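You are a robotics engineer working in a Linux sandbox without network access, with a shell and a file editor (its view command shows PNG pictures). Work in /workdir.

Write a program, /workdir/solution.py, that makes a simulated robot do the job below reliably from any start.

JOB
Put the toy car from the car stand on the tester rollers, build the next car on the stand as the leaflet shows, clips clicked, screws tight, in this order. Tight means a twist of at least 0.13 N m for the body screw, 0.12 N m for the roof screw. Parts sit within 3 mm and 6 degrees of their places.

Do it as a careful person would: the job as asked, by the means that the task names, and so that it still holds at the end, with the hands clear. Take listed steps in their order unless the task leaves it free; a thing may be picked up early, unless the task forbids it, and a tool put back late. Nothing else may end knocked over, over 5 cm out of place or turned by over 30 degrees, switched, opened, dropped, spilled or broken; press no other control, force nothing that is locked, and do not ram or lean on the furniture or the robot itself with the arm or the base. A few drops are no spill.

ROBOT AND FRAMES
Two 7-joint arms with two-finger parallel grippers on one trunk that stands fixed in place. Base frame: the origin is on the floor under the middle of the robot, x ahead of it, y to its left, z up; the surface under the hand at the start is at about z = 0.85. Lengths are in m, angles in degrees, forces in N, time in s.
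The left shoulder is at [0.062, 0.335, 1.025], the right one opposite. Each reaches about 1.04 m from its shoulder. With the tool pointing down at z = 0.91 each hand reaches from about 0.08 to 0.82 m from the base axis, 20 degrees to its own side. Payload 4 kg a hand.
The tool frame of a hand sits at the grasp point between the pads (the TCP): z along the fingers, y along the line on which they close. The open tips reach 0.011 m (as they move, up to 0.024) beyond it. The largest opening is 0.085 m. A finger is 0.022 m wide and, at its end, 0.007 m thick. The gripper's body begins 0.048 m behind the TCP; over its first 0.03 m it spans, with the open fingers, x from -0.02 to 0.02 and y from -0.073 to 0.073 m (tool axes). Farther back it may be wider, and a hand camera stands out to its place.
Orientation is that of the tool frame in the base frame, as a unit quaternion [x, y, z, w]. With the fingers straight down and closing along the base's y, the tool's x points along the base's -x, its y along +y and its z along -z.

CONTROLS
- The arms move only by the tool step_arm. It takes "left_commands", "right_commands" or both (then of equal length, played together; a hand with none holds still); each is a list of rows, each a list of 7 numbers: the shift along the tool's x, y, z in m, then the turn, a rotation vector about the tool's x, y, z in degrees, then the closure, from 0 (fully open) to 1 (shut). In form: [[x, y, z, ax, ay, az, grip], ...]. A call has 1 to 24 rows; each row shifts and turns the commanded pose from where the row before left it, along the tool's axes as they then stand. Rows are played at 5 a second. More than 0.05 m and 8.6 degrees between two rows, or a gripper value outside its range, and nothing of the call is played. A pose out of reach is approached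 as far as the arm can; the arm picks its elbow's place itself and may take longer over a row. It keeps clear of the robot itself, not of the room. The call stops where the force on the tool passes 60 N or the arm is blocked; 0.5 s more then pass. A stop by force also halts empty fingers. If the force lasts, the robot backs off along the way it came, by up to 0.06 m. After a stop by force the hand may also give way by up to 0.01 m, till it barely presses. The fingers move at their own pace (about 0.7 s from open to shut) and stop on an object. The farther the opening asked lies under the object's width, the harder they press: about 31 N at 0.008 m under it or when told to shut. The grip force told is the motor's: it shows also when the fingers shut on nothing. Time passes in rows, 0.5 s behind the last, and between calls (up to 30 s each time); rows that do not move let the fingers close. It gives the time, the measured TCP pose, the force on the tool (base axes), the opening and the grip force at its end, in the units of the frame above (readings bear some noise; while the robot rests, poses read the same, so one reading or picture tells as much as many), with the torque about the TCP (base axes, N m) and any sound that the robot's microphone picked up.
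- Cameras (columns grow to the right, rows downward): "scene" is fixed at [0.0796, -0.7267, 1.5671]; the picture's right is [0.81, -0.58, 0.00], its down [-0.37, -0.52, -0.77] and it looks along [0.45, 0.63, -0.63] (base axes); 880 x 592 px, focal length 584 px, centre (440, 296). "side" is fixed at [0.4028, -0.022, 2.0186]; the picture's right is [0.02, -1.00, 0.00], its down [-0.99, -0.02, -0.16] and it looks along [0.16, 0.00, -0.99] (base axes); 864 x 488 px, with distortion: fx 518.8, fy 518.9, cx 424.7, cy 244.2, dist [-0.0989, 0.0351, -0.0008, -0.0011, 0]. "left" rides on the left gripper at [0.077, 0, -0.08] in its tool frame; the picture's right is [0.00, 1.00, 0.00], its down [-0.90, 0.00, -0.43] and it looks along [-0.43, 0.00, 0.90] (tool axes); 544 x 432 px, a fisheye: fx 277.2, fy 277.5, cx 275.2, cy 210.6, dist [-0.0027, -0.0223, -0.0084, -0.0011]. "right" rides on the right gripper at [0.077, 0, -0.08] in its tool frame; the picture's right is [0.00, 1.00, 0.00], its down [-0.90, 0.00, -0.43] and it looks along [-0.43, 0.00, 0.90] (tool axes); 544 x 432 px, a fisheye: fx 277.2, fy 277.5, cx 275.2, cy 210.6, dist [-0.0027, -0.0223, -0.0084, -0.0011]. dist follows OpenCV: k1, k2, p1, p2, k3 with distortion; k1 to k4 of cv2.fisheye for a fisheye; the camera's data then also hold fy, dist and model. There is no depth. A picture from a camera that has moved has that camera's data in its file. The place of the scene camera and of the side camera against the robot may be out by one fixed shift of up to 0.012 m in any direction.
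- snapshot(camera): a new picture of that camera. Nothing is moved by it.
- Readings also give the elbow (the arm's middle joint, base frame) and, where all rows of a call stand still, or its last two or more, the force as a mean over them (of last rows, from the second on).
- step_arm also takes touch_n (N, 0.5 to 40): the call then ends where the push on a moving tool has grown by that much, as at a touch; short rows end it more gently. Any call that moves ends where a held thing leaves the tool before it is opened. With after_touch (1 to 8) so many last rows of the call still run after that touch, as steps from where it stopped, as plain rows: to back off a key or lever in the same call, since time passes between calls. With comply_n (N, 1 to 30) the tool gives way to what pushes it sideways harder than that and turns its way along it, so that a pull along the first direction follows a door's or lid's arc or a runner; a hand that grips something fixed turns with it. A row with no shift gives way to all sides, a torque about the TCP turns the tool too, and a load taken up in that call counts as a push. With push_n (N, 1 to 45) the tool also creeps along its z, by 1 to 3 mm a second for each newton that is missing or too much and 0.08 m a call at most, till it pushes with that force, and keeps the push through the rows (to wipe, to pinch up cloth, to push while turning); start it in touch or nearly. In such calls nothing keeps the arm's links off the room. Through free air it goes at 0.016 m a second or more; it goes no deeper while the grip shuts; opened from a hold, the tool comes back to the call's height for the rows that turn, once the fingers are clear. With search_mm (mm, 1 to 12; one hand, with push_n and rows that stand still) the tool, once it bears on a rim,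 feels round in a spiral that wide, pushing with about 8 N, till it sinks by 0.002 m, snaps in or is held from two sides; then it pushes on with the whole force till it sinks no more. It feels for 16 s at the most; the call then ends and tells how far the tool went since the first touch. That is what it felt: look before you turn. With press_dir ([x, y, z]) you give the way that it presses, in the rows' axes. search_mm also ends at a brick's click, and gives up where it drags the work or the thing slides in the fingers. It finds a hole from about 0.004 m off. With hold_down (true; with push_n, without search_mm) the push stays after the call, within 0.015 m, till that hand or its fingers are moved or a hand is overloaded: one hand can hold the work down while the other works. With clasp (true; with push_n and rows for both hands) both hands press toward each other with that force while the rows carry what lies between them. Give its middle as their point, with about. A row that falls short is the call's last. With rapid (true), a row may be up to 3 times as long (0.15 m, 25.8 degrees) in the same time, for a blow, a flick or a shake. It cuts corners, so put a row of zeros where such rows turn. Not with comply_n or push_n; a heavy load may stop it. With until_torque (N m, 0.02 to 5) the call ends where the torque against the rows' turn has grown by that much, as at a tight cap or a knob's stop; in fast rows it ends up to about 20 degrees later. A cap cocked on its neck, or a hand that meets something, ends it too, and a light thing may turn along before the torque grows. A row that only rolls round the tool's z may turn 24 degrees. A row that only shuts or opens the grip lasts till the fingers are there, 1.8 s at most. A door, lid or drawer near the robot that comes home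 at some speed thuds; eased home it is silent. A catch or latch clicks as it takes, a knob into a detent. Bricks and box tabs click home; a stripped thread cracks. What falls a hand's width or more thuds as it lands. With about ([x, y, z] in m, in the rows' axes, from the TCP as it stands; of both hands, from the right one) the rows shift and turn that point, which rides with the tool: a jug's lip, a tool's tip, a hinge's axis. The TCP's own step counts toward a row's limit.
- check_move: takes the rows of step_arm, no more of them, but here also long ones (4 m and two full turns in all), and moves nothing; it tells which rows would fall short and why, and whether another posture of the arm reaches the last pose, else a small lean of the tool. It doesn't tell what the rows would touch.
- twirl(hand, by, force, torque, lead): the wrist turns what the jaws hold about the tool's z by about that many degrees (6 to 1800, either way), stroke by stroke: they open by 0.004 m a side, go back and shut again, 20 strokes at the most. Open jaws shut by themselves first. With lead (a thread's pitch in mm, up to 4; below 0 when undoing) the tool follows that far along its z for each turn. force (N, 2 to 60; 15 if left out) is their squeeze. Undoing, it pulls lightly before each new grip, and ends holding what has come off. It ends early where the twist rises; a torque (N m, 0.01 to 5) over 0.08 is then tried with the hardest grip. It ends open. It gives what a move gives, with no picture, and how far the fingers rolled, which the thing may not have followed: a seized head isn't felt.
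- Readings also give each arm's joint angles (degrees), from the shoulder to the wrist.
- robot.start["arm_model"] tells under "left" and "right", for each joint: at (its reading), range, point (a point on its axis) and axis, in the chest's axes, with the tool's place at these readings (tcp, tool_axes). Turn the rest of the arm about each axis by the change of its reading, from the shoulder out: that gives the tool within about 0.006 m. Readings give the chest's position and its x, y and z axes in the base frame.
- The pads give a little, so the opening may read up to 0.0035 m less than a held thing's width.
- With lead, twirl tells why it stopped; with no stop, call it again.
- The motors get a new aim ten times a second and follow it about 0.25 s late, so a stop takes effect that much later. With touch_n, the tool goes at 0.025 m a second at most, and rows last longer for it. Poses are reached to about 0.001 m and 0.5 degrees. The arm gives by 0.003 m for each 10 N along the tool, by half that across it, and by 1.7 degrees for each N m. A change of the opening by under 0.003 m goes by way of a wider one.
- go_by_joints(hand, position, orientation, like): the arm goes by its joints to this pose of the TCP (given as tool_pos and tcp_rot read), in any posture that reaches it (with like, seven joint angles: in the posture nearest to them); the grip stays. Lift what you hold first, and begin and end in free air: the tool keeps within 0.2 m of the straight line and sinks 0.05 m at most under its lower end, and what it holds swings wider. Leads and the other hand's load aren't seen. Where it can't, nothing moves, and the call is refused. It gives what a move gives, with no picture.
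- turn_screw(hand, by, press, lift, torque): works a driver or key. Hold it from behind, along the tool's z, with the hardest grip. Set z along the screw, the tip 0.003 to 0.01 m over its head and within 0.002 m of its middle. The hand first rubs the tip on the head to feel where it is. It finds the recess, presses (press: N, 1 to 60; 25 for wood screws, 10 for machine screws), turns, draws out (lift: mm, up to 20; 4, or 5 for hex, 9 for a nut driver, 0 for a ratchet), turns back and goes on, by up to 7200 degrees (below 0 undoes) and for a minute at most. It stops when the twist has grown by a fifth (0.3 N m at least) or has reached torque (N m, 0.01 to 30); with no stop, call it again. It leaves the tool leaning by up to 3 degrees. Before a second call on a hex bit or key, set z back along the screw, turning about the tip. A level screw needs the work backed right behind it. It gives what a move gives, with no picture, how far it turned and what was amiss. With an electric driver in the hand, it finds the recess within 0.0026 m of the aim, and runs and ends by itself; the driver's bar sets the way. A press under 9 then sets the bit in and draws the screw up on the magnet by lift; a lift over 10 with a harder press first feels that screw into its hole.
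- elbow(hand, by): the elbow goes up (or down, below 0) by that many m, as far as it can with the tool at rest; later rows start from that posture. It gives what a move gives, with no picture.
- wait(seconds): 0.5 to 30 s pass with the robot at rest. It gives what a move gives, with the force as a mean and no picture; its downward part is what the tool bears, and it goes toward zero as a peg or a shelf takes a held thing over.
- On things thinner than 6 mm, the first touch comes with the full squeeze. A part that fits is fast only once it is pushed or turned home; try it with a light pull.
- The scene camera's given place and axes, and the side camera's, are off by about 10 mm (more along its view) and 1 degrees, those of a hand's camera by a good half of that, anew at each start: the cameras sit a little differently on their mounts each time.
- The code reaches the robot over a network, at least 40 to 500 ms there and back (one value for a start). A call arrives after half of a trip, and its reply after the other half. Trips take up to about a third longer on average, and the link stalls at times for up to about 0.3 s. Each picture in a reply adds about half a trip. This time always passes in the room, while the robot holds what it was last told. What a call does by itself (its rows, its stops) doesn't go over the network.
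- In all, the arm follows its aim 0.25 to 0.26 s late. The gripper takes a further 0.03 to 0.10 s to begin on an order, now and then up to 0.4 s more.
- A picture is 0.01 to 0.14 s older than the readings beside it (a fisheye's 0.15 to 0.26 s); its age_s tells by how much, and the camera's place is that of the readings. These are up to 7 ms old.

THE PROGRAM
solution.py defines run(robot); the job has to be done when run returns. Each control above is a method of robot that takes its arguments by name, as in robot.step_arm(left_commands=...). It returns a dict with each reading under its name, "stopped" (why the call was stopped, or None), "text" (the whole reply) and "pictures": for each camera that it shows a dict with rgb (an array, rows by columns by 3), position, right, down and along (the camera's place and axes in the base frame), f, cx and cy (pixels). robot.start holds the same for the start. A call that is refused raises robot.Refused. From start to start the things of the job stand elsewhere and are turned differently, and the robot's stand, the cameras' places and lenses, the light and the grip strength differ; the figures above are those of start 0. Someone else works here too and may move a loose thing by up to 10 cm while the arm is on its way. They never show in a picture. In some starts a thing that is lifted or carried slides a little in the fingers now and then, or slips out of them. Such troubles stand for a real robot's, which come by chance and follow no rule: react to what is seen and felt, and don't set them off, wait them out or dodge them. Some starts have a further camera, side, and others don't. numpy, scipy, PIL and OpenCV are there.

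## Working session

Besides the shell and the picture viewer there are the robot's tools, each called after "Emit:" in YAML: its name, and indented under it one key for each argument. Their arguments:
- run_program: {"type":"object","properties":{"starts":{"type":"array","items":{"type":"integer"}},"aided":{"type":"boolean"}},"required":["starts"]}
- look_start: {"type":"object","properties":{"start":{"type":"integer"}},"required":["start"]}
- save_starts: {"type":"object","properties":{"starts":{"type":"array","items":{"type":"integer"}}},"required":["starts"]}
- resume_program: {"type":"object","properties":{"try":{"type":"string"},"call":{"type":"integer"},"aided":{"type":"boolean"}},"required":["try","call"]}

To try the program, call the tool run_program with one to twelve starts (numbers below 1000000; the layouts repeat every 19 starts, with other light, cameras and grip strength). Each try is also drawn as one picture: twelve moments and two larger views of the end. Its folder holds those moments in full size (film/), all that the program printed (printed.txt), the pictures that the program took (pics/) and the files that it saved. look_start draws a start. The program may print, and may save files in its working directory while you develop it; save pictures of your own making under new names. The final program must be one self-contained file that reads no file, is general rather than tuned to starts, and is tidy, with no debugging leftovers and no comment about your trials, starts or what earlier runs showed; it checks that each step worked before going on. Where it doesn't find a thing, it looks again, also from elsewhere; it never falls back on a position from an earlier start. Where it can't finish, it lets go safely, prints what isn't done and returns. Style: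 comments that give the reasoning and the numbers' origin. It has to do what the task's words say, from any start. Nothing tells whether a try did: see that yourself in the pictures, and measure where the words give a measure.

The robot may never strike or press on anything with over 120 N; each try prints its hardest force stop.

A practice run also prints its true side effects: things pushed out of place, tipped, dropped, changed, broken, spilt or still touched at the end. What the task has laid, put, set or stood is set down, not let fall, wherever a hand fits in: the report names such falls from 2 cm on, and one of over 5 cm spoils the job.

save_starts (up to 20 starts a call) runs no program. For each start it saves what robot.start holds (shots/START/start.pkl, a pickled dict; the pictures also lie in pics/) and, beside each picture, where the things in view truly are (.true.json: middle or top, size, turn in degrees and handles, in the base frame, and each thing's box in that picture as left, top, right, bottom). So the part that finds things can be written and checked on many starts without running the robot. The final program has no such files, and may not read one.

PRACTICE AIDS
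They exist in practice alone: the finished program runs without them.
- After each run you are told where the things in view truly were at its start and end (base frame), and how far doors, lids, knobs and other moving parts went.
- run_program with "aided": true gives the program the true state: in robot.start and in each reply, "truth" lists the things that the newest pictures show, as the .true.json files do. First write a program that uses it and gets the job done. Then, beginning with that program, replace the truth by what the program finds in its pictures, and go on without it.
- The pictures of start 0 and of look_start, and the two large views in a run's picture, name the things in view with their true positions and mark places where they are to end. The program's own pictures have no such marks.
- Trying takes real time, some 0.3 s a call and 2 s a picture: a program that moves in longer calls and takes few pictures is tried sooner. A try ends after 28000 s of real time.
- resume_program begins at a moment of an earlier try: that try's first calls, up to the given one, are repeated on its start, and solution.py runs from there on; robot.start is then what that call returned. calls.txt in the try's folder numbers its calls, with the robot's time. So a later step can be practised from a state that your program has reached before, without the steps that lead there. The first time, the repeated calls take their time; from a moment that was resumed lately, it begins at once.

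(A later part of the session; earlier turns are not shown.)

```bash
cd /workdir; cat dev/src/50_parts.py dev/src/60_bench.py
```

```text
# ----------------------------------------------------------------------------
# The parts: how they look, where the fingers take them and where they go.
# ----------------------------------------------------------------------------

class Grasp:
    """A way to hold a part.

    tips: the middle of the finger ends in the part's frame, in mm. yaw: 90 and
    270 close along the part's x, 0 and 180 along its y. width and opening are
    in mm. cost: how much worse it is than the best, in mm of clearance.
    """

    def __init__(self, tips, yaw, lean, width, opening, cost=0.0, rest=np.eye(4)):
        tool = inverse(rest) @ hand_pose(np.array(tips) * MM, yaw, lean) @ frame(-UP * finger_reach(width * MM))
        self.hold = inverse(tool)
        self.width, self.opening, self.cost = width, opening, cost


def grasps(tips, yaws, width, opening, cost=0.0, leans=(0,), rest=np.eye(4)):
    """Grasps in several yaws and leans. A leaning finger's corner reaches lower than its middle."""
    return [Grasp(np.add(tips, (0, 0, FINGER_HALF * abs(np.sin(np.radians(lean))))), yaw, lean, width, opening,
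                  cost + abs(lean) / 6, rest) for yaw in yaws for lean in leans]


def spare_grasps(kind, bulk):
    """Grasps on a part's bulk from all sides, however it lies: to fetch it out of a tight place or to stand it up.

    One that leans by 60 degrees toward a toppled part's foot leans by 30 the other way
    once the part is stood up, and either way the hand stays clear of the bench.
    """
    found = []
    for rest in kind.rests:
        centre, corners = apply(rest, bulk.middle) / MM, apply(rest, bulk.corners) / MM
        # The pads' lower corner goes 6 mm under the bulk's middle or, beside a rim, 5 mm under its top.
        deep, shallow = max(centre[2] - 6, 1.8), corners[:, 2].max() - 5
        variants = ((0, deep, 8), (30, deep, 10), (45, deep, 10), (60, deep, 10), (0, shallow, 15))
        headings = [0] if kind.symmetry == ROUND and abs(rest[2, 2]) > 0.9 else [0, 90, 180, 270]
        for heading, (lean, level, cost) in itertools.product(headings, variants):
            way, across = turn([0, 0, heading]).T[:2]
            whole = apply(rest, kind.shape.corners) / MM - centre
            width = round(np.ptp(corners @ across))
            if np.ptp(whole @ across) < width + 1:  # nothing juts out toward the pads
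                # A leaning finger reaches past the middle, but leaves 7 mm of the part free to stand on.
                tips = centre + way * (min(7.5, (whole @ way).max() - 7) * (lean > 30))
                tips[2] = level + FINGER_HALF * np.sin(np.radians(lean))
                found.append(Grasp(tips, heading + 180, lean, width, width + 8, cost, rest))
    return found


class Thing:
    """Something on the bench; pose is None until it is found.

    area: where to search for it. room: what the hands keep out of, if that is more than its shape.
    """

    def __init__(self, name, kind, area, room=None):
        self.name, self.kind, self.shape, self.area = name, kind, kind.shape, area
        self.room = room or kind.shape
        self.pose = None
        self.fixed = False  # in its place for good


PARTS_AREA = (0.235, 0.67, -0.56, 0.45)  # the front of the bench, as far as the hands can pick from it
STAND_AREA = (0.5, 0.8, 0.0, 0.42)


class Part(Thing):
    """Something that goes to place, a pose in the frame of the thing base.

    ways: the grasps in which it is fitted. spares: those that only serve to set it
    down elsewhere. entry: for how many mm of its way down it can catch on something.
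    missed: it has caught if it stops that many mm high. push: the force, in N, that
    seats it. play: from how many mm off it finds its way in. clips: whether it has
    to click. sweep: by how many degrees to either side the fingers have room to
    turn it, if it is a screw.
    """

    def __init__(self, name, kind, ways, base, place, spares=(), entry=9, missed=4.5, push=8, play=0.9,
                 clips=False, sweep=0, area=PARTS_AREA):
        super().__init__(name, kind, area)
        self.grasps, self.spares, self.base, self.place = ways, spares, base, offset(*place)
        self.entry, self.missed, self.push, self.play = entry * MM, missed * MM, push, play * MM
        self.clips, self.sweep = clips, sweep
        # By how many mm the fingers open to let go. Clipped parts stand close together, and
        # a change of under 3 mm would go by way of a wider one.
        self.leeway = 3.3 if clips else 6
        self.bumps = np.zeros((0, 3))  # where a finger may have come down on something unseen
        self.rests = []  # poses on the tray, for ways in which it lies still only on a rest
        self.clicked = False
        self.upset = False  # whether an attempt at it has gone wrong
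        self.doubted = None  # a pose at which the last look before a grasp did not show it

    @property
    def goal(self):
        return self.base.pose @ self.place

    def misplacement(self, goal):
        """How far the part is from a pose, as a share of what the job allows: 3 mm and 6 degrees."""
        errors = [inverse(twin) @ self.pose for twin in self.kind.twins(goal)]
        spin = 360 / ROUND / 2 if self.kind.symmetry == ROUND else 0
        return min(max(np.linalg.norm(apply(error, self.shape.middle) - self.shape.middle) / (3 * MM),
                       tilt_of(error) / 6, (abs(yaw_of(error)) - spin) / 6) for error in errors)


SIDES = [(90, 0, 0), (0, 90, 0), (-90, 0, 0), (0, -90, 0)]
ACROSS, ALONG = (90, 270), (0, 180)
STAND_TOP = BENCH + 37.3 * MM


def fixtures():
    """The tester, the driver and the stand."""
    return (Thing("tester", Kind(TESTER, "teal", Shape(cores=TESTER_CORES), (0, 0)), (0.6, 1.0, -0.35, 0.2)),
            Thing("driver", Kind(DRIVER, "orange", Shape(rods=[DRIVER_CAP]), (0, 0), ROUND), (0.5, 0.85, -0.5, 0.05),
                  Shape(cores=[block(66, 66, 0, 220)])),
            Thing("stand", Kind(STAND, "grey", levels=(33, 33), symmetry=2), STAND_AREA))


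def steps(tester, stand):
    """The old car, then the new one's parts in the leaflet's order."""
    # Car, body and roof are taken with the hand leaning rearward: so the right arm reaches tester and stand.
    rearward = dict(yaws=[270], leans=(45, 52), cost=-7.5)
    old_car = Part("old car", Kind(CAR, "blue", Shape(cores=BODY_CORES[:3]), (36, 44)),
                   grasps((0, 31.5, 40.7), width=56, opening=75, **rearward),
                   tester, (0, 0, ROLLER_TOP + 11.5), entry=10, missed=8, push=3, play=3, area=STAND_AREA)
    old_car.room = Shape(cores=[block(84, 166, -11, 50), block(57, 46, 50, 65, 0, ROOF_PLACE[1])])  # wheels and screws
    chassis = Part("chassis", Kind(CHASSIS, "dark", levels=(0, 16), tilt=5),
                   grasps((0, 1.5, 3.5), ACROSS, 57, 74, leans=(0, 10, -10)),
                   stand, (0, 0, 0), entry=7, missed=2.3, push=5, play=1.5)

    def clipped(name, kind, ways, spares):
        return Part(name, kind, ways, chassis, (*PEGS[name], DECK), spares, clips=True)

    # Beside the motor's block the wheels leave room only for the fingers' thin ends. A deeper
    # hold is from front and rear, off the middle, where the fingers pass the chassis's post.
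    # Off its rest the block swings forward until its corner bears. It is righted by its top rear corner.
    kind = Kind(MOTOR_AXLE, "orange", Shape(cores=[block(36, 22, 0, 20)]), (0, 8), falls=[(98, 0, 0)])
    on_its_face, on_its_head = (frame(rot=turn([angle, 0, 0])) for angle in (90, 180))
    motor_axle = clipped("motor axle", kind,
                         [*grasps((17, 0, 6), ALONG, 22, 31), *grasps((-17, 0, 6), ALONG, 22, 31),
                          *grasps((0, 0, 14.5), ACROSS, 36, 42, cost=12, leans=(0, 12, -12))],
                         [Grasp((0, 11, 12.1), 270, -41, 36, 41, 14),
                          *grasps((0, -10, -2), ALONG, 20, 30, 14, (0, 20, 35), on_its_face)])
    motor_axle.rests = AXLE_RESTS
    # The front axle's block swings right round, and is righted in two quarter turns.
    wheels = Shape(cores=[block(10, 26, 0, 18, x) for x in (-36, 36)])
    kind = Kind(FRONT_AXLE, "black", wheels, (0, 9), symmetry=2, falls=[(90, 0, 0), (180, 0, 0)])
    front_axle = clipped("front axle", kind,
                         [*grasps((0, 0, 7), [90], 30, 33, leans=(0, 12, -12)),
                          *grasps((0, 0, 12.3), [90], 30, 36, cost=8, leans=(0, 12, -12))],
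                         [Grasp((0, 1.7, 6.5), 270, -35, 30, 33, 14), Grasp((0, 2.2, 2.5), 270, -125, 30, 33, 14),
                          *grasps((0, 0, -11), [0], 14, 24, 14, (0, 20, 35), on_its_head)])
    front_axle.rests = [pose @ lying for lying in (np.eye(4), shifted(on_its_face, (0, 0.009, 0.007)))
                        for pose in AXLE_RESTS]

    kind = Kind(HORN, "green", symmetry=2, falls=SIDES[:2])
    # The fingers are wider than the horn: beside a rim they take it off their middle.
    horn = clipped("horn", kind,
                   [*grasps((0, 0, 6.5), [90], 30, 40, leans=(0, 12, -12)),
                    *(grasps((0, y, 6.5), [90], 30, 40, cost=1.5)[0] for y in (-5, 5)),
                    *grasps((0, 0, 10.5), [90], 30, 40, cost=9), *grasps((0, 0, 10.5), [0], 12, 22, cost=10)],
                   spare_grasps(kind, HORN))
    kind = Kind(BALLAST, "grey", levels=(0, 4), symmetry=ROUND, rings=(9.5, 5.5),
                accent=("dark", circle(2, (0, 0), 2, 16.1)[::4]), falls=SIDES[:1])
    ballast = Part("ballast ring", kind, [*grasps((0, 2, 5), [90], 18, 30), *grasps((0, 0, 10), [90], 18, 30, cost=5)],
                   chassis, (0, FRONT_POST, DECK), spare_grasps(kind, BALLAST), entry=23, missed=12, play=0.6)
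    kind = Kind(SEAT, "tan", falls=SIDES)
    ways = [*grasps((0, 7.5, 22), ALONG, 5, 16, leans=(0, 12, -12)), *grasps((0, 0, 10), ACROSS, 19, 30, cost=6)]
    seats = [clipped(name, kind, ways, spare_grasps(kind, SEAT)) for name in ("left seat", "right seat")]
    slab = Shape(cores=[block(44, 9, 0, 35)])
    kind = Kind(DASHBOARD, "brown", slab, accent=("dark", circle(1, (12, 27.5), 3, 8.6)[::4]), falls=SIDES)
    dashboard = clipped("dashboard", kind,
                        [*grasps((0, 0, 18), ACROSS, 44, 54, leans=(0, 12, -12)), *grasps((-7, 0, 25), ALONG, 9, 20, cost=6)],
                        spare_grasps(kind, slab))

    body = Part("body", Kind(BODY, "blue", levels=(0, 8)),
                [*grasps((0, 20.4, 39.5), width=52, opening=66, **rearward),
                 *grasps((0, 15.9, 42), ACROSS, 52, 66, cost=3)],
                chassis, (0, 0, BODY_FOOT), entry=30, missed=3, play=1.2)
    roof = Part("roof", Kind(ROOF, "red", levels=(0, 18)),
                [*grasps((0, 5, -6), width=56, opening=70, **rearward),
                 *grasps((0, 7.8, -2.9), [270], 56, 70, cost=-3, leans=(45, 52)),
                 *grasps((0, 0, 1.5), ACROSS, 56, 70, cost=3)],
                body, ROOF_PLACE, entry=7, missed=2.3, clips=True)

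    def screw(name, kind, base, y, top, sweep):
        ways = [*grasps((0, 0, 17), [90], 15, 28, leans=(0, 12, -12)), *grasps((0, 0, 21), [90], 15, 28, cost=6)]
        return Part(name, kind, ways, base, (0, y, top - SHANK + THREAD), spare_grasps(kind, Shape(rods=[SCREW_HEAD])),
                    entry=13, missed=8.5, push=4, play=1.2, sweep=sweep)

    head = dict(skin=Shape(rods=[SCREW_HEAD]), levels=(0, 4), symmetry=ROUND, falls=[SIDES[0], (180, 0, 0)])
    yellow = Kind(SCREW, "yellow", **head)
    white = Kind(SCREW, "grey", rings=(7.5,), accent=("white", circle(2, (0, 0), 4, 28.1)[::4]), **head)
    # The cabin, 22 mm behind the front screw and 27 mm before the rear one, limits the fingers' sweep.
    return [old_car, chassis, motor_axle, front_axle, horn, ballast, *seats, dashboard, body,
            screw("front body screw", yellow, body, FRONT_POST, BOSS_TOP, 28),
            screw("rear body screw", yellow, body, REAR_POST, BOSS_TOP, 45),
            roof, screw("roof screw", white, roof, ROOF_HOLE, 7, 72)]

# ----------------------------------------------------------------------------
# Knowing what is where, and moving the hands among it.
# ----------------------------------------------------------------------------

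# Each view: the point looked at (x, y), its distance, the hand's roll and the camera's slant.
# They cover the parts' area from all sides, which the calibration needs too.
SURVEY = {"left": [(0.42, 0.26, 0.28, 45, 0), (0.52, 0.20, 0.26, 95, 30), (0.62, 0.20, 0.26, 120, 5),
                   (0.62, 0.24, 0.27, 205, 25), (0.44, 0.17, 0.23, 200, 30), (0.35, 0.10, 0.26, 255, 15),
                   (0.47, 0.02, 0.22, 305, 0), (0.44, -0.08, 0.28, 230, 35), (0.49, 0.07, 0.2, 150, 5),
                   (0.36, -0.03, 0.25, 70, 35)],
          "right": [(0.40, -0.40, 0.26, 45, 0), (0.46, -0.36, 0.27, 95, 30), (0.38, -0.30, 0.22, 150, 10),
                    (0.38, -0.24, 0.27, 200, 30), (0.34, -0.16, 0.25, 255, 15), (0.44, -0.16, 0.22, 305, 5),
                    (0.38, -0.12, 0.25, 70, 35), (0.42, -0.2, 0.2, 150, 5), (0.46, -0.02, 0.28, 200, 35)]}
# Views of tester and driver, from above the driver's top.
FAR_VIEWS = [hand_pose((x, y, 1.13), 180, 45) for x, y in ((0.66, 0.0), (0.56, -0.16), (0.55, -0.31))]

UNSURVEYED = BENCH + 0.055  # how high things may stand that are not tracked
HEADROOM = 0.014  # over things on the way: the arm cuts corners, and a load may slide by 6 mm
LIKELY, SURE = 0.2, 0.33  # scores: worth a close look, and good enough to grasp
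PERCHES = [(4, 28), (28, 52), (52, 92)]  # levels in mm: the tray's rim and rests, stand and chassis, the body


class Relief:
    """A map of how high the points stand, each grown sideways by margin; floor where there are none."""

    CELL, CORNER, SIZE = 4 * MM, np.array([0.0, -0.9]), np.array([300, 450])

    def __init__(self, points, floor, margin):
        heights = np.full(self.SIZE, floor)
        np.maximum.at(heights, self.cells(points), points[:, 2])
        span = 2 * round(margin / self.CELL) + 1
        self.heights = cv2.dilate(heights, cv2.getStructuringElement(cv2.MORPH_ELLIPSE, (span, span)))

    def cells(self, points):
        return tuple(np.clip(((points[:, :2] - self.CORNER) // self.CELL).astype(int), 0, self.SIZE - 1).T)

    def over(self, arm, way, cloud):
        """The way, lifted or lowered so that the cloud, which rides with the tool, just clears the map."""
        knots = np.vstack([way[0], spaced(way, 0.01)])
        # An empty hand gains nothing by going lower than the straight line.
        least = knots[:, 2] * (np.isin(np.arange(len(knots)), (0, len(knots) - 1)) if arm.load else 1)
        ramp = 0.005 * np.abs(np.arange(len(knots)) - np.arange(len(knots))[:, None])
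        for _ in range(2):  # drawing a high pose in moves it over other things
            clouds = (apply(pose_at(knot), cloud) for knot in knots)
            lifts = [(self.heights[self.cells(points)] - points[:, 2]).max() + HEADROOM for points in clouds]
            knots[:, 2] = (np.maximum(knots[:, 2] + lifts, least) - ramp).max(1)
            knots[:, :3] = [arm.drawn_in(pose_at(knot))[:3, 3] for knot in knots]
        return np.vstack([way[0], knots, way[-1]])


class Bench:
    def __init__(self, robot):
        self.left, self.right = self.arms = Arm(robot, "left"), Arm(robot, "right")
        self.tester, self.driver, self.stand = fixtures()
        self.parts = steps(self.tester, self.stand)
        self.things = [self.tester, self.driver, *self.parts]
        self.tray = None  # its pose
        self.overview = []  # the views of the last survey
        self.surveys = 0
        self.footing = None  # a polygon that is surely over the bench

    def known(self, *but):
        return [(thing.shape, thing.pose) for thing in self.things if thing.pose is not None and thing not in but]

    def obstacles(self, *but, also=()):
        things = [thing for thing in (self.stand, *self.things) if thing not in but]
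        solids = [(TRAY, self.tray), *((thing.room, thing.pose) for thing in things), *also]
        return np.vstack([np.zeros((0, 3)), *(apply(pose, shape.crust) for shape, pose in solids if pose is not None)])

    def over_bench(self, spot):
        return self.footing is not None and cv2.pointPolygonTest(self.footing, tuple(map(float, spot[:2])), True) > 0.02

    def route(self, arm, goal):
        """The way to a pose. A load may slip, so it is carried low, and round things rather than over them."""
        points = self.obstacles(arm.load, also=[(BACK_ROW, self.tray)])
        way = arm.way(goal)
        if not arm.load:
            return Relief(points, UNSURVEYED, 0.02).over(arm, way, np.vstack([hand_solid(85).cloud, hand_solid(10).cloud]))
        relief = Relief(points, UNSURVEYED if self.tray is None else BENCH + 0.01, 0.012)
        cloud = np.vstack([hand_solid(round(arm.width / MM)).cloud, apply(arm.hold, arm.load.room.cloud)])
        aside = np.pad(np.cross(UP, way[1, :3] - way[0, :3]), (0, 4))
        options = []
        for share in (0, 0.1, -0.1, 0.2, -0.2):
            via = way.mean(0) + share * aside
            if not share or self.over_bench(via):
                option = relief.over(arm, np.array([way[0], via, way[1]]), cloud)
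                options.append((option[:, 2].mean() + 0.015 * abs(share), option))
        return min(options, key=first)[1]

    def travel(self, arm, goal, rest=False):
        """Go to a pose, with the other hand out of the way."""
        for other in self.arms:
            if other is not arm and goal is not arm.park and flat_distance(other.aim[:3, 3], other.park[:3, 3]) > 0.05:
                self.travel(other, other.park)
        for again in (False, True):
            if arm.wound and (again or not arm.load):
                arm.unwind()
            try:
                way = self.route(arm, goal)
                if not arm.load:
                    return arm.follow(way, 0.045, rest)
                arm.follow(way[:2], 0.01)  # straight up until it is free
                return arm.follow(way[1:], 0.025, rest)
            except Trouble:
                if again or not arm.wound or (arm.load and not arm.holding):
                    raise

    def look_from(self, arm, pose):
        self.travel(arm, pose, rest=True)
        return arm.look()

    def survey(self):
        """Look over the whole bench, each time from other sides, and find all that is not yet in its place."""
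        twist = (0, 12, -12)[self.surveys % 3]
        self.surveys += 1
        self.overview = []
        for arm in self.arms:
            arm.set_opening(FULL_OPENING)
            views = [self.look_from(arm, viewpoint((x, y, BENCH + 0.01), distance,
                                                   arm.heading((x, y)) + arm.sign * roll + twist, slant))
                     for x, y, distance, roll, slant in SURVEY[arm.side]]
            if arm is self.right:
                views += [self.look_from(arm, pose) for pose in FAR_VIEWS]
            if arm.mount is None:
                mount, pairs = calibrate(views)
                if pairs < 60:
                    raise Trouble(f"the {arm.side} camera could not be calibrated")
                arm.mount = mount
            for view in views:
                view.mount(arm.mount)
            self.overview += views
        self.take_stock()

    def take_stock(self):
        loose = [thing for thing in self.things if not thing.fixed]
        for thing in loose:
            thing.pose = None
        # Coloured things first: grey and dark ones are easier to tell once those are ruled out.
        for thing in sorted(loose, key=lambda thing: thing.kind.colour in ("dark", "black", "grey")):
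            found = find(thing.kind, self.overview, thing.area, self.known())
            if found and (found[0][0] > LIKELY or thing is self.driver):
                thing.pose = found[0][1]
        self.tester.fixed, self.driver.fixed = self.tester.pose is not None, self.driver.pose is not None
        self.note_stand()
        if self.tray is None:
            self.tray = find_tray(self.overview, PARTS_AREA)
        if self.footing is None:
            self.note_footing()

    def note_footing(self):
        """The bench is under all the parts. The tray lies along its front edge, which goes on past the stand."""
        spots = [part.pose[:3, 3] for part in self.parts if part.pose is not None]
        if self.tray is not None and self.stand.pose is not None:
            x, y, _ = apply(inverse(self.tray), self.stand.pose[:3, 3])
            spots += list(apply(self.tray, [(TRAY.low[0], TRAY.low[1], 0), (TRAY.low[0], y + 0.08, 0), (x, y + 0.08, 0)]))
        if len(spots) > 2:
            self.footing = cv2.convexHull(np.float32(spots)[:, :2].copy())

    def note_stand(self):
        """The stand is grey on white and hidden under the old car, whose pose is the surer sign of it."""
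        car = self.parts[0]
        if car.fixed and self.stand.pose is None:
            found = find(self.stand.kind, self.overview, self.stand.area, self.known())
            if found and found[0][0] > LIKELY:
                # Its front is the end toward the robot.
                self.stand.pose = max(self.stand.kind.twins(found[0][1]), key=lambda pose: pose[0, 1])
        elif car.pose is not None and abs(car.pose[2, 3] - STAND_TOP - BODY_FOOT * MM) < 4 * MM:
            if self.stand.pose is None or flat_distance(self.stand.pose[:3, 3], car.pose[:3, 3]) < 3 * MM:
                self.stand.pose = levelled(car.pose, STAND_TOP)

    def looks_at(self, target, yaws, distance, slants):
        """Views of a point from about these yaws, by the first hand that can take them all."""
        points, hand = self.obstacles(), hand_solid(60)

        def nearest(arm, yaw):
            options = sorted(itertools.product(slants, (0, 30, -30, 60, -60)),
                             key=lambda option: slants.index(option[0]) + abs(option[1]) / 40)
            poses = (viewpoint(target, distance, yaw + aside, slant) for slant, aside in options)
            poses = (raised(pose, max(0.0, UNSURVEYED + 0.005 - hand.lowest(pose))) for pose in poses)
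            return next((pose for pose in poses if arm.reaches(pose) and hand.gap(pose, points) > 0.012), None)

        # The left hand fits most parts, so it looks wherever it could also pick.
        arms = self.arms if self.left.extends_to(hand_pose(target + 0.06 * UP, 0)) else self.arms[::-1]
        plans = [(arm, [pose for pose in (nearest(arm, yaw) for yaw in yaws) if pose is not None]) for arm in arms]
        arm, poses = max(plans, key=lambda plan: len(plan[1]))
        arm.set_opening(0.06)
        poses.sort(key=arm.roll)
        if poses and abs(arm.roll(poses[-1]) - arm.roll(arm.aim)) < abs(arm.roll(poses[0]) - arm.roll(arm.aim)):
            poses.reverse()
        return [self.look_from(arm, pose) for pose in poses]

    def study(self, part, pose):
        """Two close views from opposite sides of a rough pose. Returns the score, the pose and the views."""
        kind, others = part.kind, self.known(part)
        level = (kind.shape.lowest(pose) - BENCH) / MM
        if not kind.levels[0] - 2 < level < kind.levels[1] + 2:
            kind = kind.but(levels=(max(level - 6, 0), max(level + 6, 4)))
        distance = 0.15 + 0.4 * kind.shape.radius
        views = self.looks_at(apply(pose, kind.shape.middle), yaw_of(pose) + np.array([60, 240]), distance, (40, 25, 10))
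        best = refine(kind, pose, views, others)
        if len(views) > 1 and (not kind.large or (part.upset and len(kind.rests) > 1)):
            # From afar a small part can be taken for the same part turned or toppled.
            anew = find(kind, views, square(apply(pose, kind.centre), 0.03), others)
            best = max([either_way(kind, best, views, others), *anew], key=first)
        if part.upset and upright(best[1]):
            best = leaning(kind, best[1], views, others)
        return *best, views

    def likely_poses(self, part, views, area):
        """Poses worth a close look, the best first. A part that fell may lie on top of something."""
        kinds = [part.kind, *(part.kind.but(levels=levels, tilt=4) for levels in PERCHES if part.upset)]
        found = [(score * (1 if kind is part.kind else 0.85), pose) for kind in kinds if len(views) > 1
                 for score, pose in find(kind, views, area, self.known(part))]
        return [pose for score, pose in distinct(part.kind, found)[:3] if score > LIKELY]

    def guesses(self, part):
        """Where a part may be: where it was, near there (it may be moved by 10 cm), then anywhere."""
        if part.pose is not None:
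            last = part.pose
            yield last
            views = self.looks_at(np.array([*last[:2, 3], BENCH]), (60, 180, 300), 0.3, (15, 0, 30))
            yield from self.likely_poses(part, views, square(last[:2, 3], 0.16))
        self.survey()
        yield from self.likely_poses(part, self.overview, part.area)

    def locate(self, part):
        """Make sure of a part's pose. Returns the close views of it and its score in them."""
        for guess in self.guesses(part):
            score, pose, views = self.study(part, guess)
            if score > SURE:
                part.pose = pose
                self.note_stand()
                return views, score
        raise Trouble("it was not found")

    def free_spots(self, part):
        """Bare places on bench or tray with room for a part and the fingers, the best first."""
        cell, reach = 2.5 * MM, part.shape.radius + 0.015
        grid, _, clutter = edge_field(self.overview, PARTS_AREA, cell, BENCH + 2 * MM)
        bare = consensus(self.overview, "bare", at_height(grid, BENCH + 2 * MM))
        mess = cv2.blur(np.float32(clutter + np.maximum(0.7 - bare, 0)), (int(2 * reach / cell),) * 2)
        grid, mess, points = grid[::4, ::4].reshape(-1, 2), mess[::4, ::4].ravel(), self.obstacles(part)[:, :2]
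        spots = []
        # Under 0.05 the mess is only noise, and then the shorter way counts.
        for spot in grid[np.argsort(np.maximum(mess, 0.05) + 0.1 * np.linalg.norm(grid - part.pose[:2, 3], axis=1))]:
            if (len(spots) < 12 and self.over_bench(spot) and all(flat_distance(spot, other) > 0.05 for other in spots)
                    and np.linalg.norm(points - spot, axis=1).min() > reach):
                spots.append(spot)
        return spots
```

```bash
cd /workdir; cat dev/src/70_job.py; ls dev/src
```

```text
# ----------------------------------------------------------------------------
# The job: each part is located, picked, put in its place and checked.
# ----------------------------------------------------------------------------

ATTEMPTS = 10  # for each part; setting it down to take it anew counts as one
PECKS = (2, 4, 4, 4)  # how often a part is lowered onto its place after each look
ROOMS = (0.3, -1.0, -2.5)  # mm between the hand and other things: if need be, a finger may brush one
TIGHT = 0.17  # N m; the job asks for 0.13, and the wrist's reading is noisy by about 0.03


def next_peck(misses, play):
    """Where to lower a part next: near its place as seen, but not where it has already caught."""
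    spots = level_grid(square((0, 0), 4), 0.25).reshape(-1, 2)
    odds = 1 / (1 + (spots ** 2).sum(1))
    for miss in misses:
        odds *= 1 - 0.95 * np.exp(-((spots - miss / play) ** 2).sum(1))
    return spots[odds.argmax()] * play


class Move:
    """One carry: arm takes the part, lying at start, with grasp and brings it to end."""

    def __init__(self, cost, arm, grasp, start, end):
        self.cost, self.arm, self.grasp, self.start, self.end = cost, arm, grasp, start, end
        self.final = False  # whether end is the part's place


class Planner:
    """Finds the next move for a part, in which the hand keeps room m from all else."""

    def __init__(self, bench, part, room):
        self.bench, self.part, self.room = bench, part, room
        self.points = bench.obstacles(part)
        self.fitting, self.all = (list(itertools.product(bench.arms, grasps))
                                  for grasps in (part.grasps, [*part.grasps, *part.spares]))

    def spots(self):
        return self.bench.free_spots(self.part)

    def stance(self, arm, grasp, pose, opening):
        """The best way for a hand to hold the part at a pose, as (cost, twin of the pose), or None."""
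        floor = min(self.part.shape.lowest(pose), BENCH + 4 * MM)  # the tray's floor is 4 mm thick
        solids = hand_solid(grasp.width), hand_solid(opening)
        options = []
        for twin in self.part.kind.twins(pose):
            tool = twin @ inverse(grasp.hold)
            # Over 62 degrees of lean the wrist would lie on the bench.
            if (tool[2, 2] > -0.47 or solids[0].lowest(tool) < floor + 0.5 * MM
                    or not (arm.reaches(tool) and arm.extends_to(raised(tool, 0.045)))):
                continue
            gap = min(solid.gap(tool, self.points, 8 * MM) for solid in solids)
            if gap > self.room:
                bumps = (solids[1].distance(apply(inverse(tool), self.part.bumps)) < MM).sum()
                options.append((8 - gap / MM + 4 * bumps + abs(arm.roll(tool) - 180) / 100, twin))
        return min(options, key=first, default=None)

    def takings(self, pose, ways):
        """Those of the ways, each an arm and a grasp, that can take the part at a pose, with their stances."""
        found = [(arm, grasp, self.stance(arm, grasp, pose, grasp.opening)) for arm, grasp in ways]
        return sorted((entry for entry in found if entry[2]), key=lambda entry: entry[1].cost + entry[2][0])

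    def carry(self, takings, end):
        """The best move that starts with one of the takings and leaves the part at end, or None."""
        best = None
        for arm, grasp, (cost, start) in takings:
            if best and best.cost < grasp.cost + cost:
                break
            leaving = self.stance(arm, grasp, end, grasp.width + self.part.leeway)
            if leaving and (not best or grasp.cost + cost + leaving[0] < best.cost):
                best = Move(grasp.cost + cost + leaving[0], arm, grasp, start, leaving[1])
        return best

    def places(self, rest, count=None):
        """Poses in which the part can be set down, lying as in rest."""
        rests = [pose for pose in self.part.rests if abs(tilt_of(pose) - tilt_of(rest)) < 5]
        if rests:
            return [self.bench.tray @ pose for pose in rests if self.bench.tray is not None]
        return [shifted(pose, [*spot, BENCH]) for spot in self.spots[:count] for pose in self.part.kind.turned(rest, 45)]

    def step_ahead(self, pose):
        """A move from a pose to the part's place or, if it lies toppled, one that rights it by a quarter turn."""
        if upright(pose):
            return self.carry(self.takings(pose, self.fitting), self.part.goal)
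        nearer = max((rest for rest in self.part.kind.rests if tilt_of(rest) < max(tilt_of(pose) - 30, 1)), key=tilt_of)
        takings = self.takings(pose, self.all)
        return next(filter(None, (self.carry(takings, end) for end in self.places(nearer, 3))), None)

    def next_move(self):
        """The move to the part's place, else one to a free spot, upright if it can be, from which there is a way on."""
        pose = self.part.pose
        move = self.step_ahead(pose) if upright(pose) else None
        if move:
            move.final = True
            return move
        takings = self.takings(pose, self.all)
        ends = (end for rest in self.part.kind.rests if takings and tilt_of(rest) < tilt_of(pose) + 30
                for end in self.places(rest))
        return next((move for end in ends if (move := self.carry(takings, end)) and self.step_ahead(end)), None)


class Job(Bench):
    def __init__(self, robot):
        super().__init__(robot)
        self.chassis, self.roof = self.parts[1], self.parts[-1].base
        self.origin = None  # where the part in hand was picked

    def plan(self, part):
        for room in ROOMS:
            if move := Planner(self, part, room * MM).next_move():
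                return move
        raise Trouble("no hand can get at it")

    # Picking and setting down

    def pick(self, part, move, views, score):
        arm, grasp = move.arm, move.grasp
        arm.set_opening(grasp.opening * MM)
        tool = move.start @ inverse(grasp.hold)
        above = apply(move.start, part.shape.corners)[:, 2].max() - hand_solid(grasp.opening).lowest(tool) + 4 * MM
        view = self.look_from(arm, raised(tool, above + 0.012))
        tool = self.confirm(part, move.start, view, views, score) @ inverse(grasp.hold)
        arm.settle(raised(tool, above))
        if arm.feel(above, 5, 0.003):
            # The tips swing down a little as they close.
            arm.rise(1.5 * MM)
            if arm.tool[2, 3] > tool[2, 3] + 4 * MM:
                tips = [(x, side * (grasp.opening / 2 + 3), finger_reach(grasp.opening * MM) / MM + 1)
                        for x in (-8, 0, 8) for side in (-1, 1)]
                part.bumps = np.vstack([part.bumps, apply(arm.tool, np.array(tips) * MM)])
                raise Trouble("a finger came down on something")
        arm.open_to(0)
        if arm.width < 2 * MM or abs(arm.width / MM - grasp.width) > 5:
            arm.open_to(grasp.opening * MM)
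            raise Trouble("the fingers did not close on it")
        # Closing centres and aligns the part between the pads; along them it stays where it was.
        along = (inverse(arm.tool) @ tool)[:3, 3] * [1, 0, 1]
        arm.load, arm.hold, arm.gripped = part, frame(along) @ grasp.hold, arm.width
        self.origin = part.pose = arm.tool @ arm.hold
        part.bumps = part.bumps[:0]

    def confirm(self, part, pose, view, views, score):
        """Check in the last view before the grasp that the part still lies at pose, and refine that."""
        kind, others = part.kind, self.known(part)
        tilt = kind.tilt if upright(pose) else 3
        seen, quality = fit(kind.shape, pose, [view], (3, 3, 0.3, tilt, tilt, 5), (4, 3, 2), others)
        moved = np.linalg.norm(apply(seen, kind.shape.middle) - apply(pose, kind.shape.middle))
        if moved > 3 * MM or quality * colour_match(kind, seen, [view], others) < 0.4 * score:
            # A pose that a second search has borne out is not doubted again.
            if part.doubted is None or flat_distance(part.doubted[:3, 3], pose[:3, 3]) > 3 * MM:
                part.doubted = pose
                raise Trouble("it is no longer where it was seen")
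        return fit(kind.shape, pose, [view, *views], (2, 2, 0.5, tilt, tilt, 3), (2, 2), others)[0]

    def release(self, arm):
        part, arm.load = arm.load, None
        part.pose = arm.tool @ arm.hold
        arm.open_to(arm.width + part.leeway * MM)
        arm.rise(0.045, rest=True)

    def set_down(self, arm, pose):
        self.travel(arm, raised(pose @ inverse(arm.hold), 0.02))
        if not arm.feel(0.035, 3, 0.002):
            raise Trouble("there was nothing to set it on")
        self.release(arm)

    # Fitting

    def track(self, views, held=(), jolted=False):
        """The new car creeps on its stand under each push; a jolt may turn it by all its play, 7 degrees."""
        built = [part for part in self.parts[1:] if part.fixed]
        if self.roof.base in built:
            built = built[built.index(self.roof.base):]  # the body hides the rest
        if built:
            car = Group([(part.shape, inverse(self.chassis.pose) @ part.pose) for part in built])
            turned = (slide(car, self.chassis.pose @ frame(yaw=yaw), views, (3, 6, 0), held) for yaw in range(-9, 10, 3))
            fits = [fit(car, pose, views, (2, 2, 0.1, 0.05, 0.05, 1.5), (4, 3, 2, 2), held)
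                    for pose in (self.chassis.pose, *(turned if jolted else ()))]
            self.move_car(max(fits, key=second)[0])

    def look_at_car(self):
        pose = self.chassis.pose
        self.track(self.looks_at(apply(pose, (0, 0.01, 0.03)), yaw_of(pose) + np.array([60, 240]), 0.18, (25, 10, 40)),
                   jolted=True)

    def move_car(self, pose):
        """Note that the chassis, with all that is on it, now stands at pose."""
        shift = levelled(pose, 0) @ inverse(levelled(self.chassis.pose, 0))
        for part in self.parts[1:]:
            if part.fixed:
                part.pose = shift @ part.pose

    def follow_slip(self, arm, view):
        """A part may slide down between the pads on its way, by as much as they reach under its top."""
        shape, pose = arm.load.shape, view.tool @ arm.hold
        depth = apply(pose, shape.corners)[:, 2].max() - hand_solid(round(arm.width / MM)).lowest(view.tool)
        drop = sag(shape, pose, view, min(depth - MM, 9 * MM))
        if drop > 1.2 * MM:
            arm.hold = inverse(view.tool) @ raised(pose, -drop)

    def press_in(self, arm, part):
        """Lower the part until it bears. Returns whether it has gone home."""
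        touched = arm.feel(part.entry + 0.02, part.push, 0.0015)
        high = (arm.tool @ arm.hold)[2, 3] - part.goal[2, 3]
        if not part.clips:
            return touched and high < part.missed
        if "snap" not in arm.heard and high < part.missed:
            arm.feel(0.012, 25, 0.001)
        part.clicked = "snap" in arm.heard
        return part.clicked

    def insert(self, part, move):
        arm, base = move.arm, part.base
        place = inverse(base.pose) @ move.end

        def tool_over(height, aside=(0, 0)):
            return raised(base.pose @ frame([*aside, 0]) @ place @ inverse(arm.hold), part.entry + height)

        arm.heard, misses = "", []
        self.travel(arm, tool_over(0.014), rest=True)
        for pecks in PECKS:
            view = arm.look()
            self.follow_slip(arm, view)
            self.track([view], [(part.shape, view.tool @ arm.hold)])
            for _ in range(pecks):
                arm.settle(tool_over(3 * MM, next_peck(misses, part.play)), 0.4 * MM)
                if self.press_in(arm, part):
                    self.release(arm)
                    part.pose = base.pose @ place
                    return self.check_place(part, arm.look())
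                misses.append((inverse(base.pose) @ arm.tool @ arm.hold - place)[:2, 3])
                arm.rise(max(3 * MM, tool_over(3 * MM)[2, 3] - arm.tool[2, 3]))
            arm.move(tool_over(0.014), step=0.015, rest=True)
        raise Trouble("it did not go in")

    def check_place(self, part, view):
        """Mark the part as fixed if the view shows it in its place."""
        others = self.known(part)
        pose, quality = fit(part.shape, part.pose, [view], (3, 3, 0.1, 0.05, 0.05, 4), (4, 3, 2, 2), others)
        if quality * colour_match(part.kind, pose, [view], others) < 0.1:
            raise Trouble("it is not to be seen in its place")
        if part.base not in self.parts:
            part.pose = pose
        part.fixed = True
        self.track([view])

    def tighten(self, screw):
        """Run a screw down in quick, light strokes, then pull it tight with twirl."""
        arm, sweep, expected = self.left, screw.sweep, THREAD / PITCH * 360
        # The tips stand 22 mm over the screw's foot once it is home, which leaves them 6 mm of its head.
        point = screw.goal[:3, 3] + UP * ((22 - THREAD) * MM + finger_reach(15 * MM))
        middle, start = (hand_pose(point, yaw_of(screw.goal) + 270 + back) for back in (0, sweep))
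        arm.set_opening(0.026)
        self.travel(arm, raised(middle, 0.02))
        arm.settle(raised(middle, 0.014))
        if arm.feel(0.014, 5, 0.003):
            raise Trouble("a finger came down on something")
        arm.set_opening(0.02)
        arm.move(start)
        arm.heard, turned = "", 0
        # Asked for 3 mm under the head's width, the pads slip long before the thread could strip.
        while turned < 1.5 * expected and (stroke := arm.ratchet(2 * sweep, 0.012, 0.08)):
            turned += stroke
        for _ in range(int(max(expected - turned, 360) / sweep)):
            arm.move(start)
            stopped = arm.call("twirl", hand=arm.side, by=2 * sweep, force=15, torque=TIGHT, lead=PITCH)["stopped"]
            arm.aim = arm.tool
            arm.set_opening(max(arm.width, 0.02))
            if stopped:
                break
        arm.move(middle)
        arm.rise(0.045, rest=True)
        screw.pose = raised(screw.goal, -THREAD * MM)
        self.track([arm.look()], jolted=True)
        if "crack" in arm.heard or "rose to the torque" not in str(stopped):
            raise Trouble("it did not get tight")

    def straighten(self):
        """Tightening turns the car within the stand's play: if it shows, take it by the roof and centre it."""
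        arm, chassis = self.left, self.chassis
        grasp = Grasp((0, 0, 1.5), 270, 0, 56, 70)
        if chassis.misplacement(chassis.goal) > 0.5:
            tool = self.roof.pose @ inverse(grasp.hold)
            arm.set_opening(grasp.opening * MM)
            self.travel(arm, raised(tool, 0.02))
            arm.feel(0.02, 5, 0.003)
            arm.open_to(0)
            arm.move(chassis.goal @ inverse(chassis.pose) @ tool, step=0.001)
            arm.open_to(grasp.opening * MM)
            arm.rise(0.045, rest=True)
            self.move_car(chassis.goal)
            self.track([arm.look()], jolted=True)
        return chassis.misplacement(chassis.goal) <= 0.5

    # The whole job

    def let_go(self, arm):
        """After trouble: put back what the hand still holds, and lift it clear."""
        with contextlib.suppress(Trouble):
            if arm.holding:
                self.set_down(arm, self.origin)
        with contextlib.suppress(Trouble):
            if arm.holding:
                # There is no way back: set it on whatever is under it.
                arm.feel(arm.aim[2, 3] - BENCH, 3, 0.004)
                self.release(arm)
        with contextlib.suppress(Trouble):
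            if arm.load:
                part, arm.load, lost = arm.load, None, arm.tool @ arm.hold
                fell_back = flat_distance(lost[:3, 3], self.origin[:3, 3]) < 0.015
                part.pose = self.origin if fell_back else levelled(lost, BENCH)
                arm.open_to(arm.width + 0.01)
            if arm.aim[2, 3] < 1.0:
                arm.move(arm.drawn_in(raised(arm.aim, 0.04)), step=0.015)

    def bring(self, part):
        """One attempt to get a part to its place; it may end at a free spot on the way there."""
        if self.driver.pose is None or part.base.pose is None:
            return self.survey()
        views, score = self.locate(part)
        if part.misplacement(part.goal) < 1 and part.clicked == part.clips:
            part.fixed = True
            return
        move = self.plan(part)
        self.pick(part, move, views, score)
        if move.final:
            self.insert(part, move)
        else:
            self.set_down(move.arm, move.end)

    def mount(self, part):
        """Returns whether the part is now fast in its place."""
        if part.upset and self.chassis.fixed:
            self.look_at_car()
        try:
            if not part.fixed:
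                self.bring(part)
            if part.fixed and part.sweep:
                self.tighten(part)
        except Trouble:
            part.upset, part.kind = True, part.kind.but(toppled_odds=0.92)
            raise
        return part.fixed

    def park(self):
        for arm in self.arms:
            self.travel(arm, arm.park)
        return True

    def persist(self, name, step):
        """Repeat a step until it tells that it has worked. Returns whether it did."""
        for _ in range(ATTEMPTS):
            try:
                if step():
                    return True
            except Trouble as trouble:
                print(f"{name}: {trouble}")
                for arm in self.arms:
                    self.let_go(arm)
        return False

    def run(self):
        todo = [(part.name, functools.partial(self.mount, part)) for part in self.parts]
        todo.append(("centring the new car", self.straighten))
        undone = [name for name, _ in itertools.dropwhile(lambda step: self.persist(*step), todo)]
        if not self.persist("parking", self.park):
            undone.append("parking the hands")
        print("not done: " + ", ".join(undone) if undone else "all done")


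def run(robot):
    Job(robot).run()
10_geometry.py
20_shapes.py
30_vision.py
35_calibration.py
37_finding.py
40_arm.py
50_parts.py
60_bench.py
70_job.py
```

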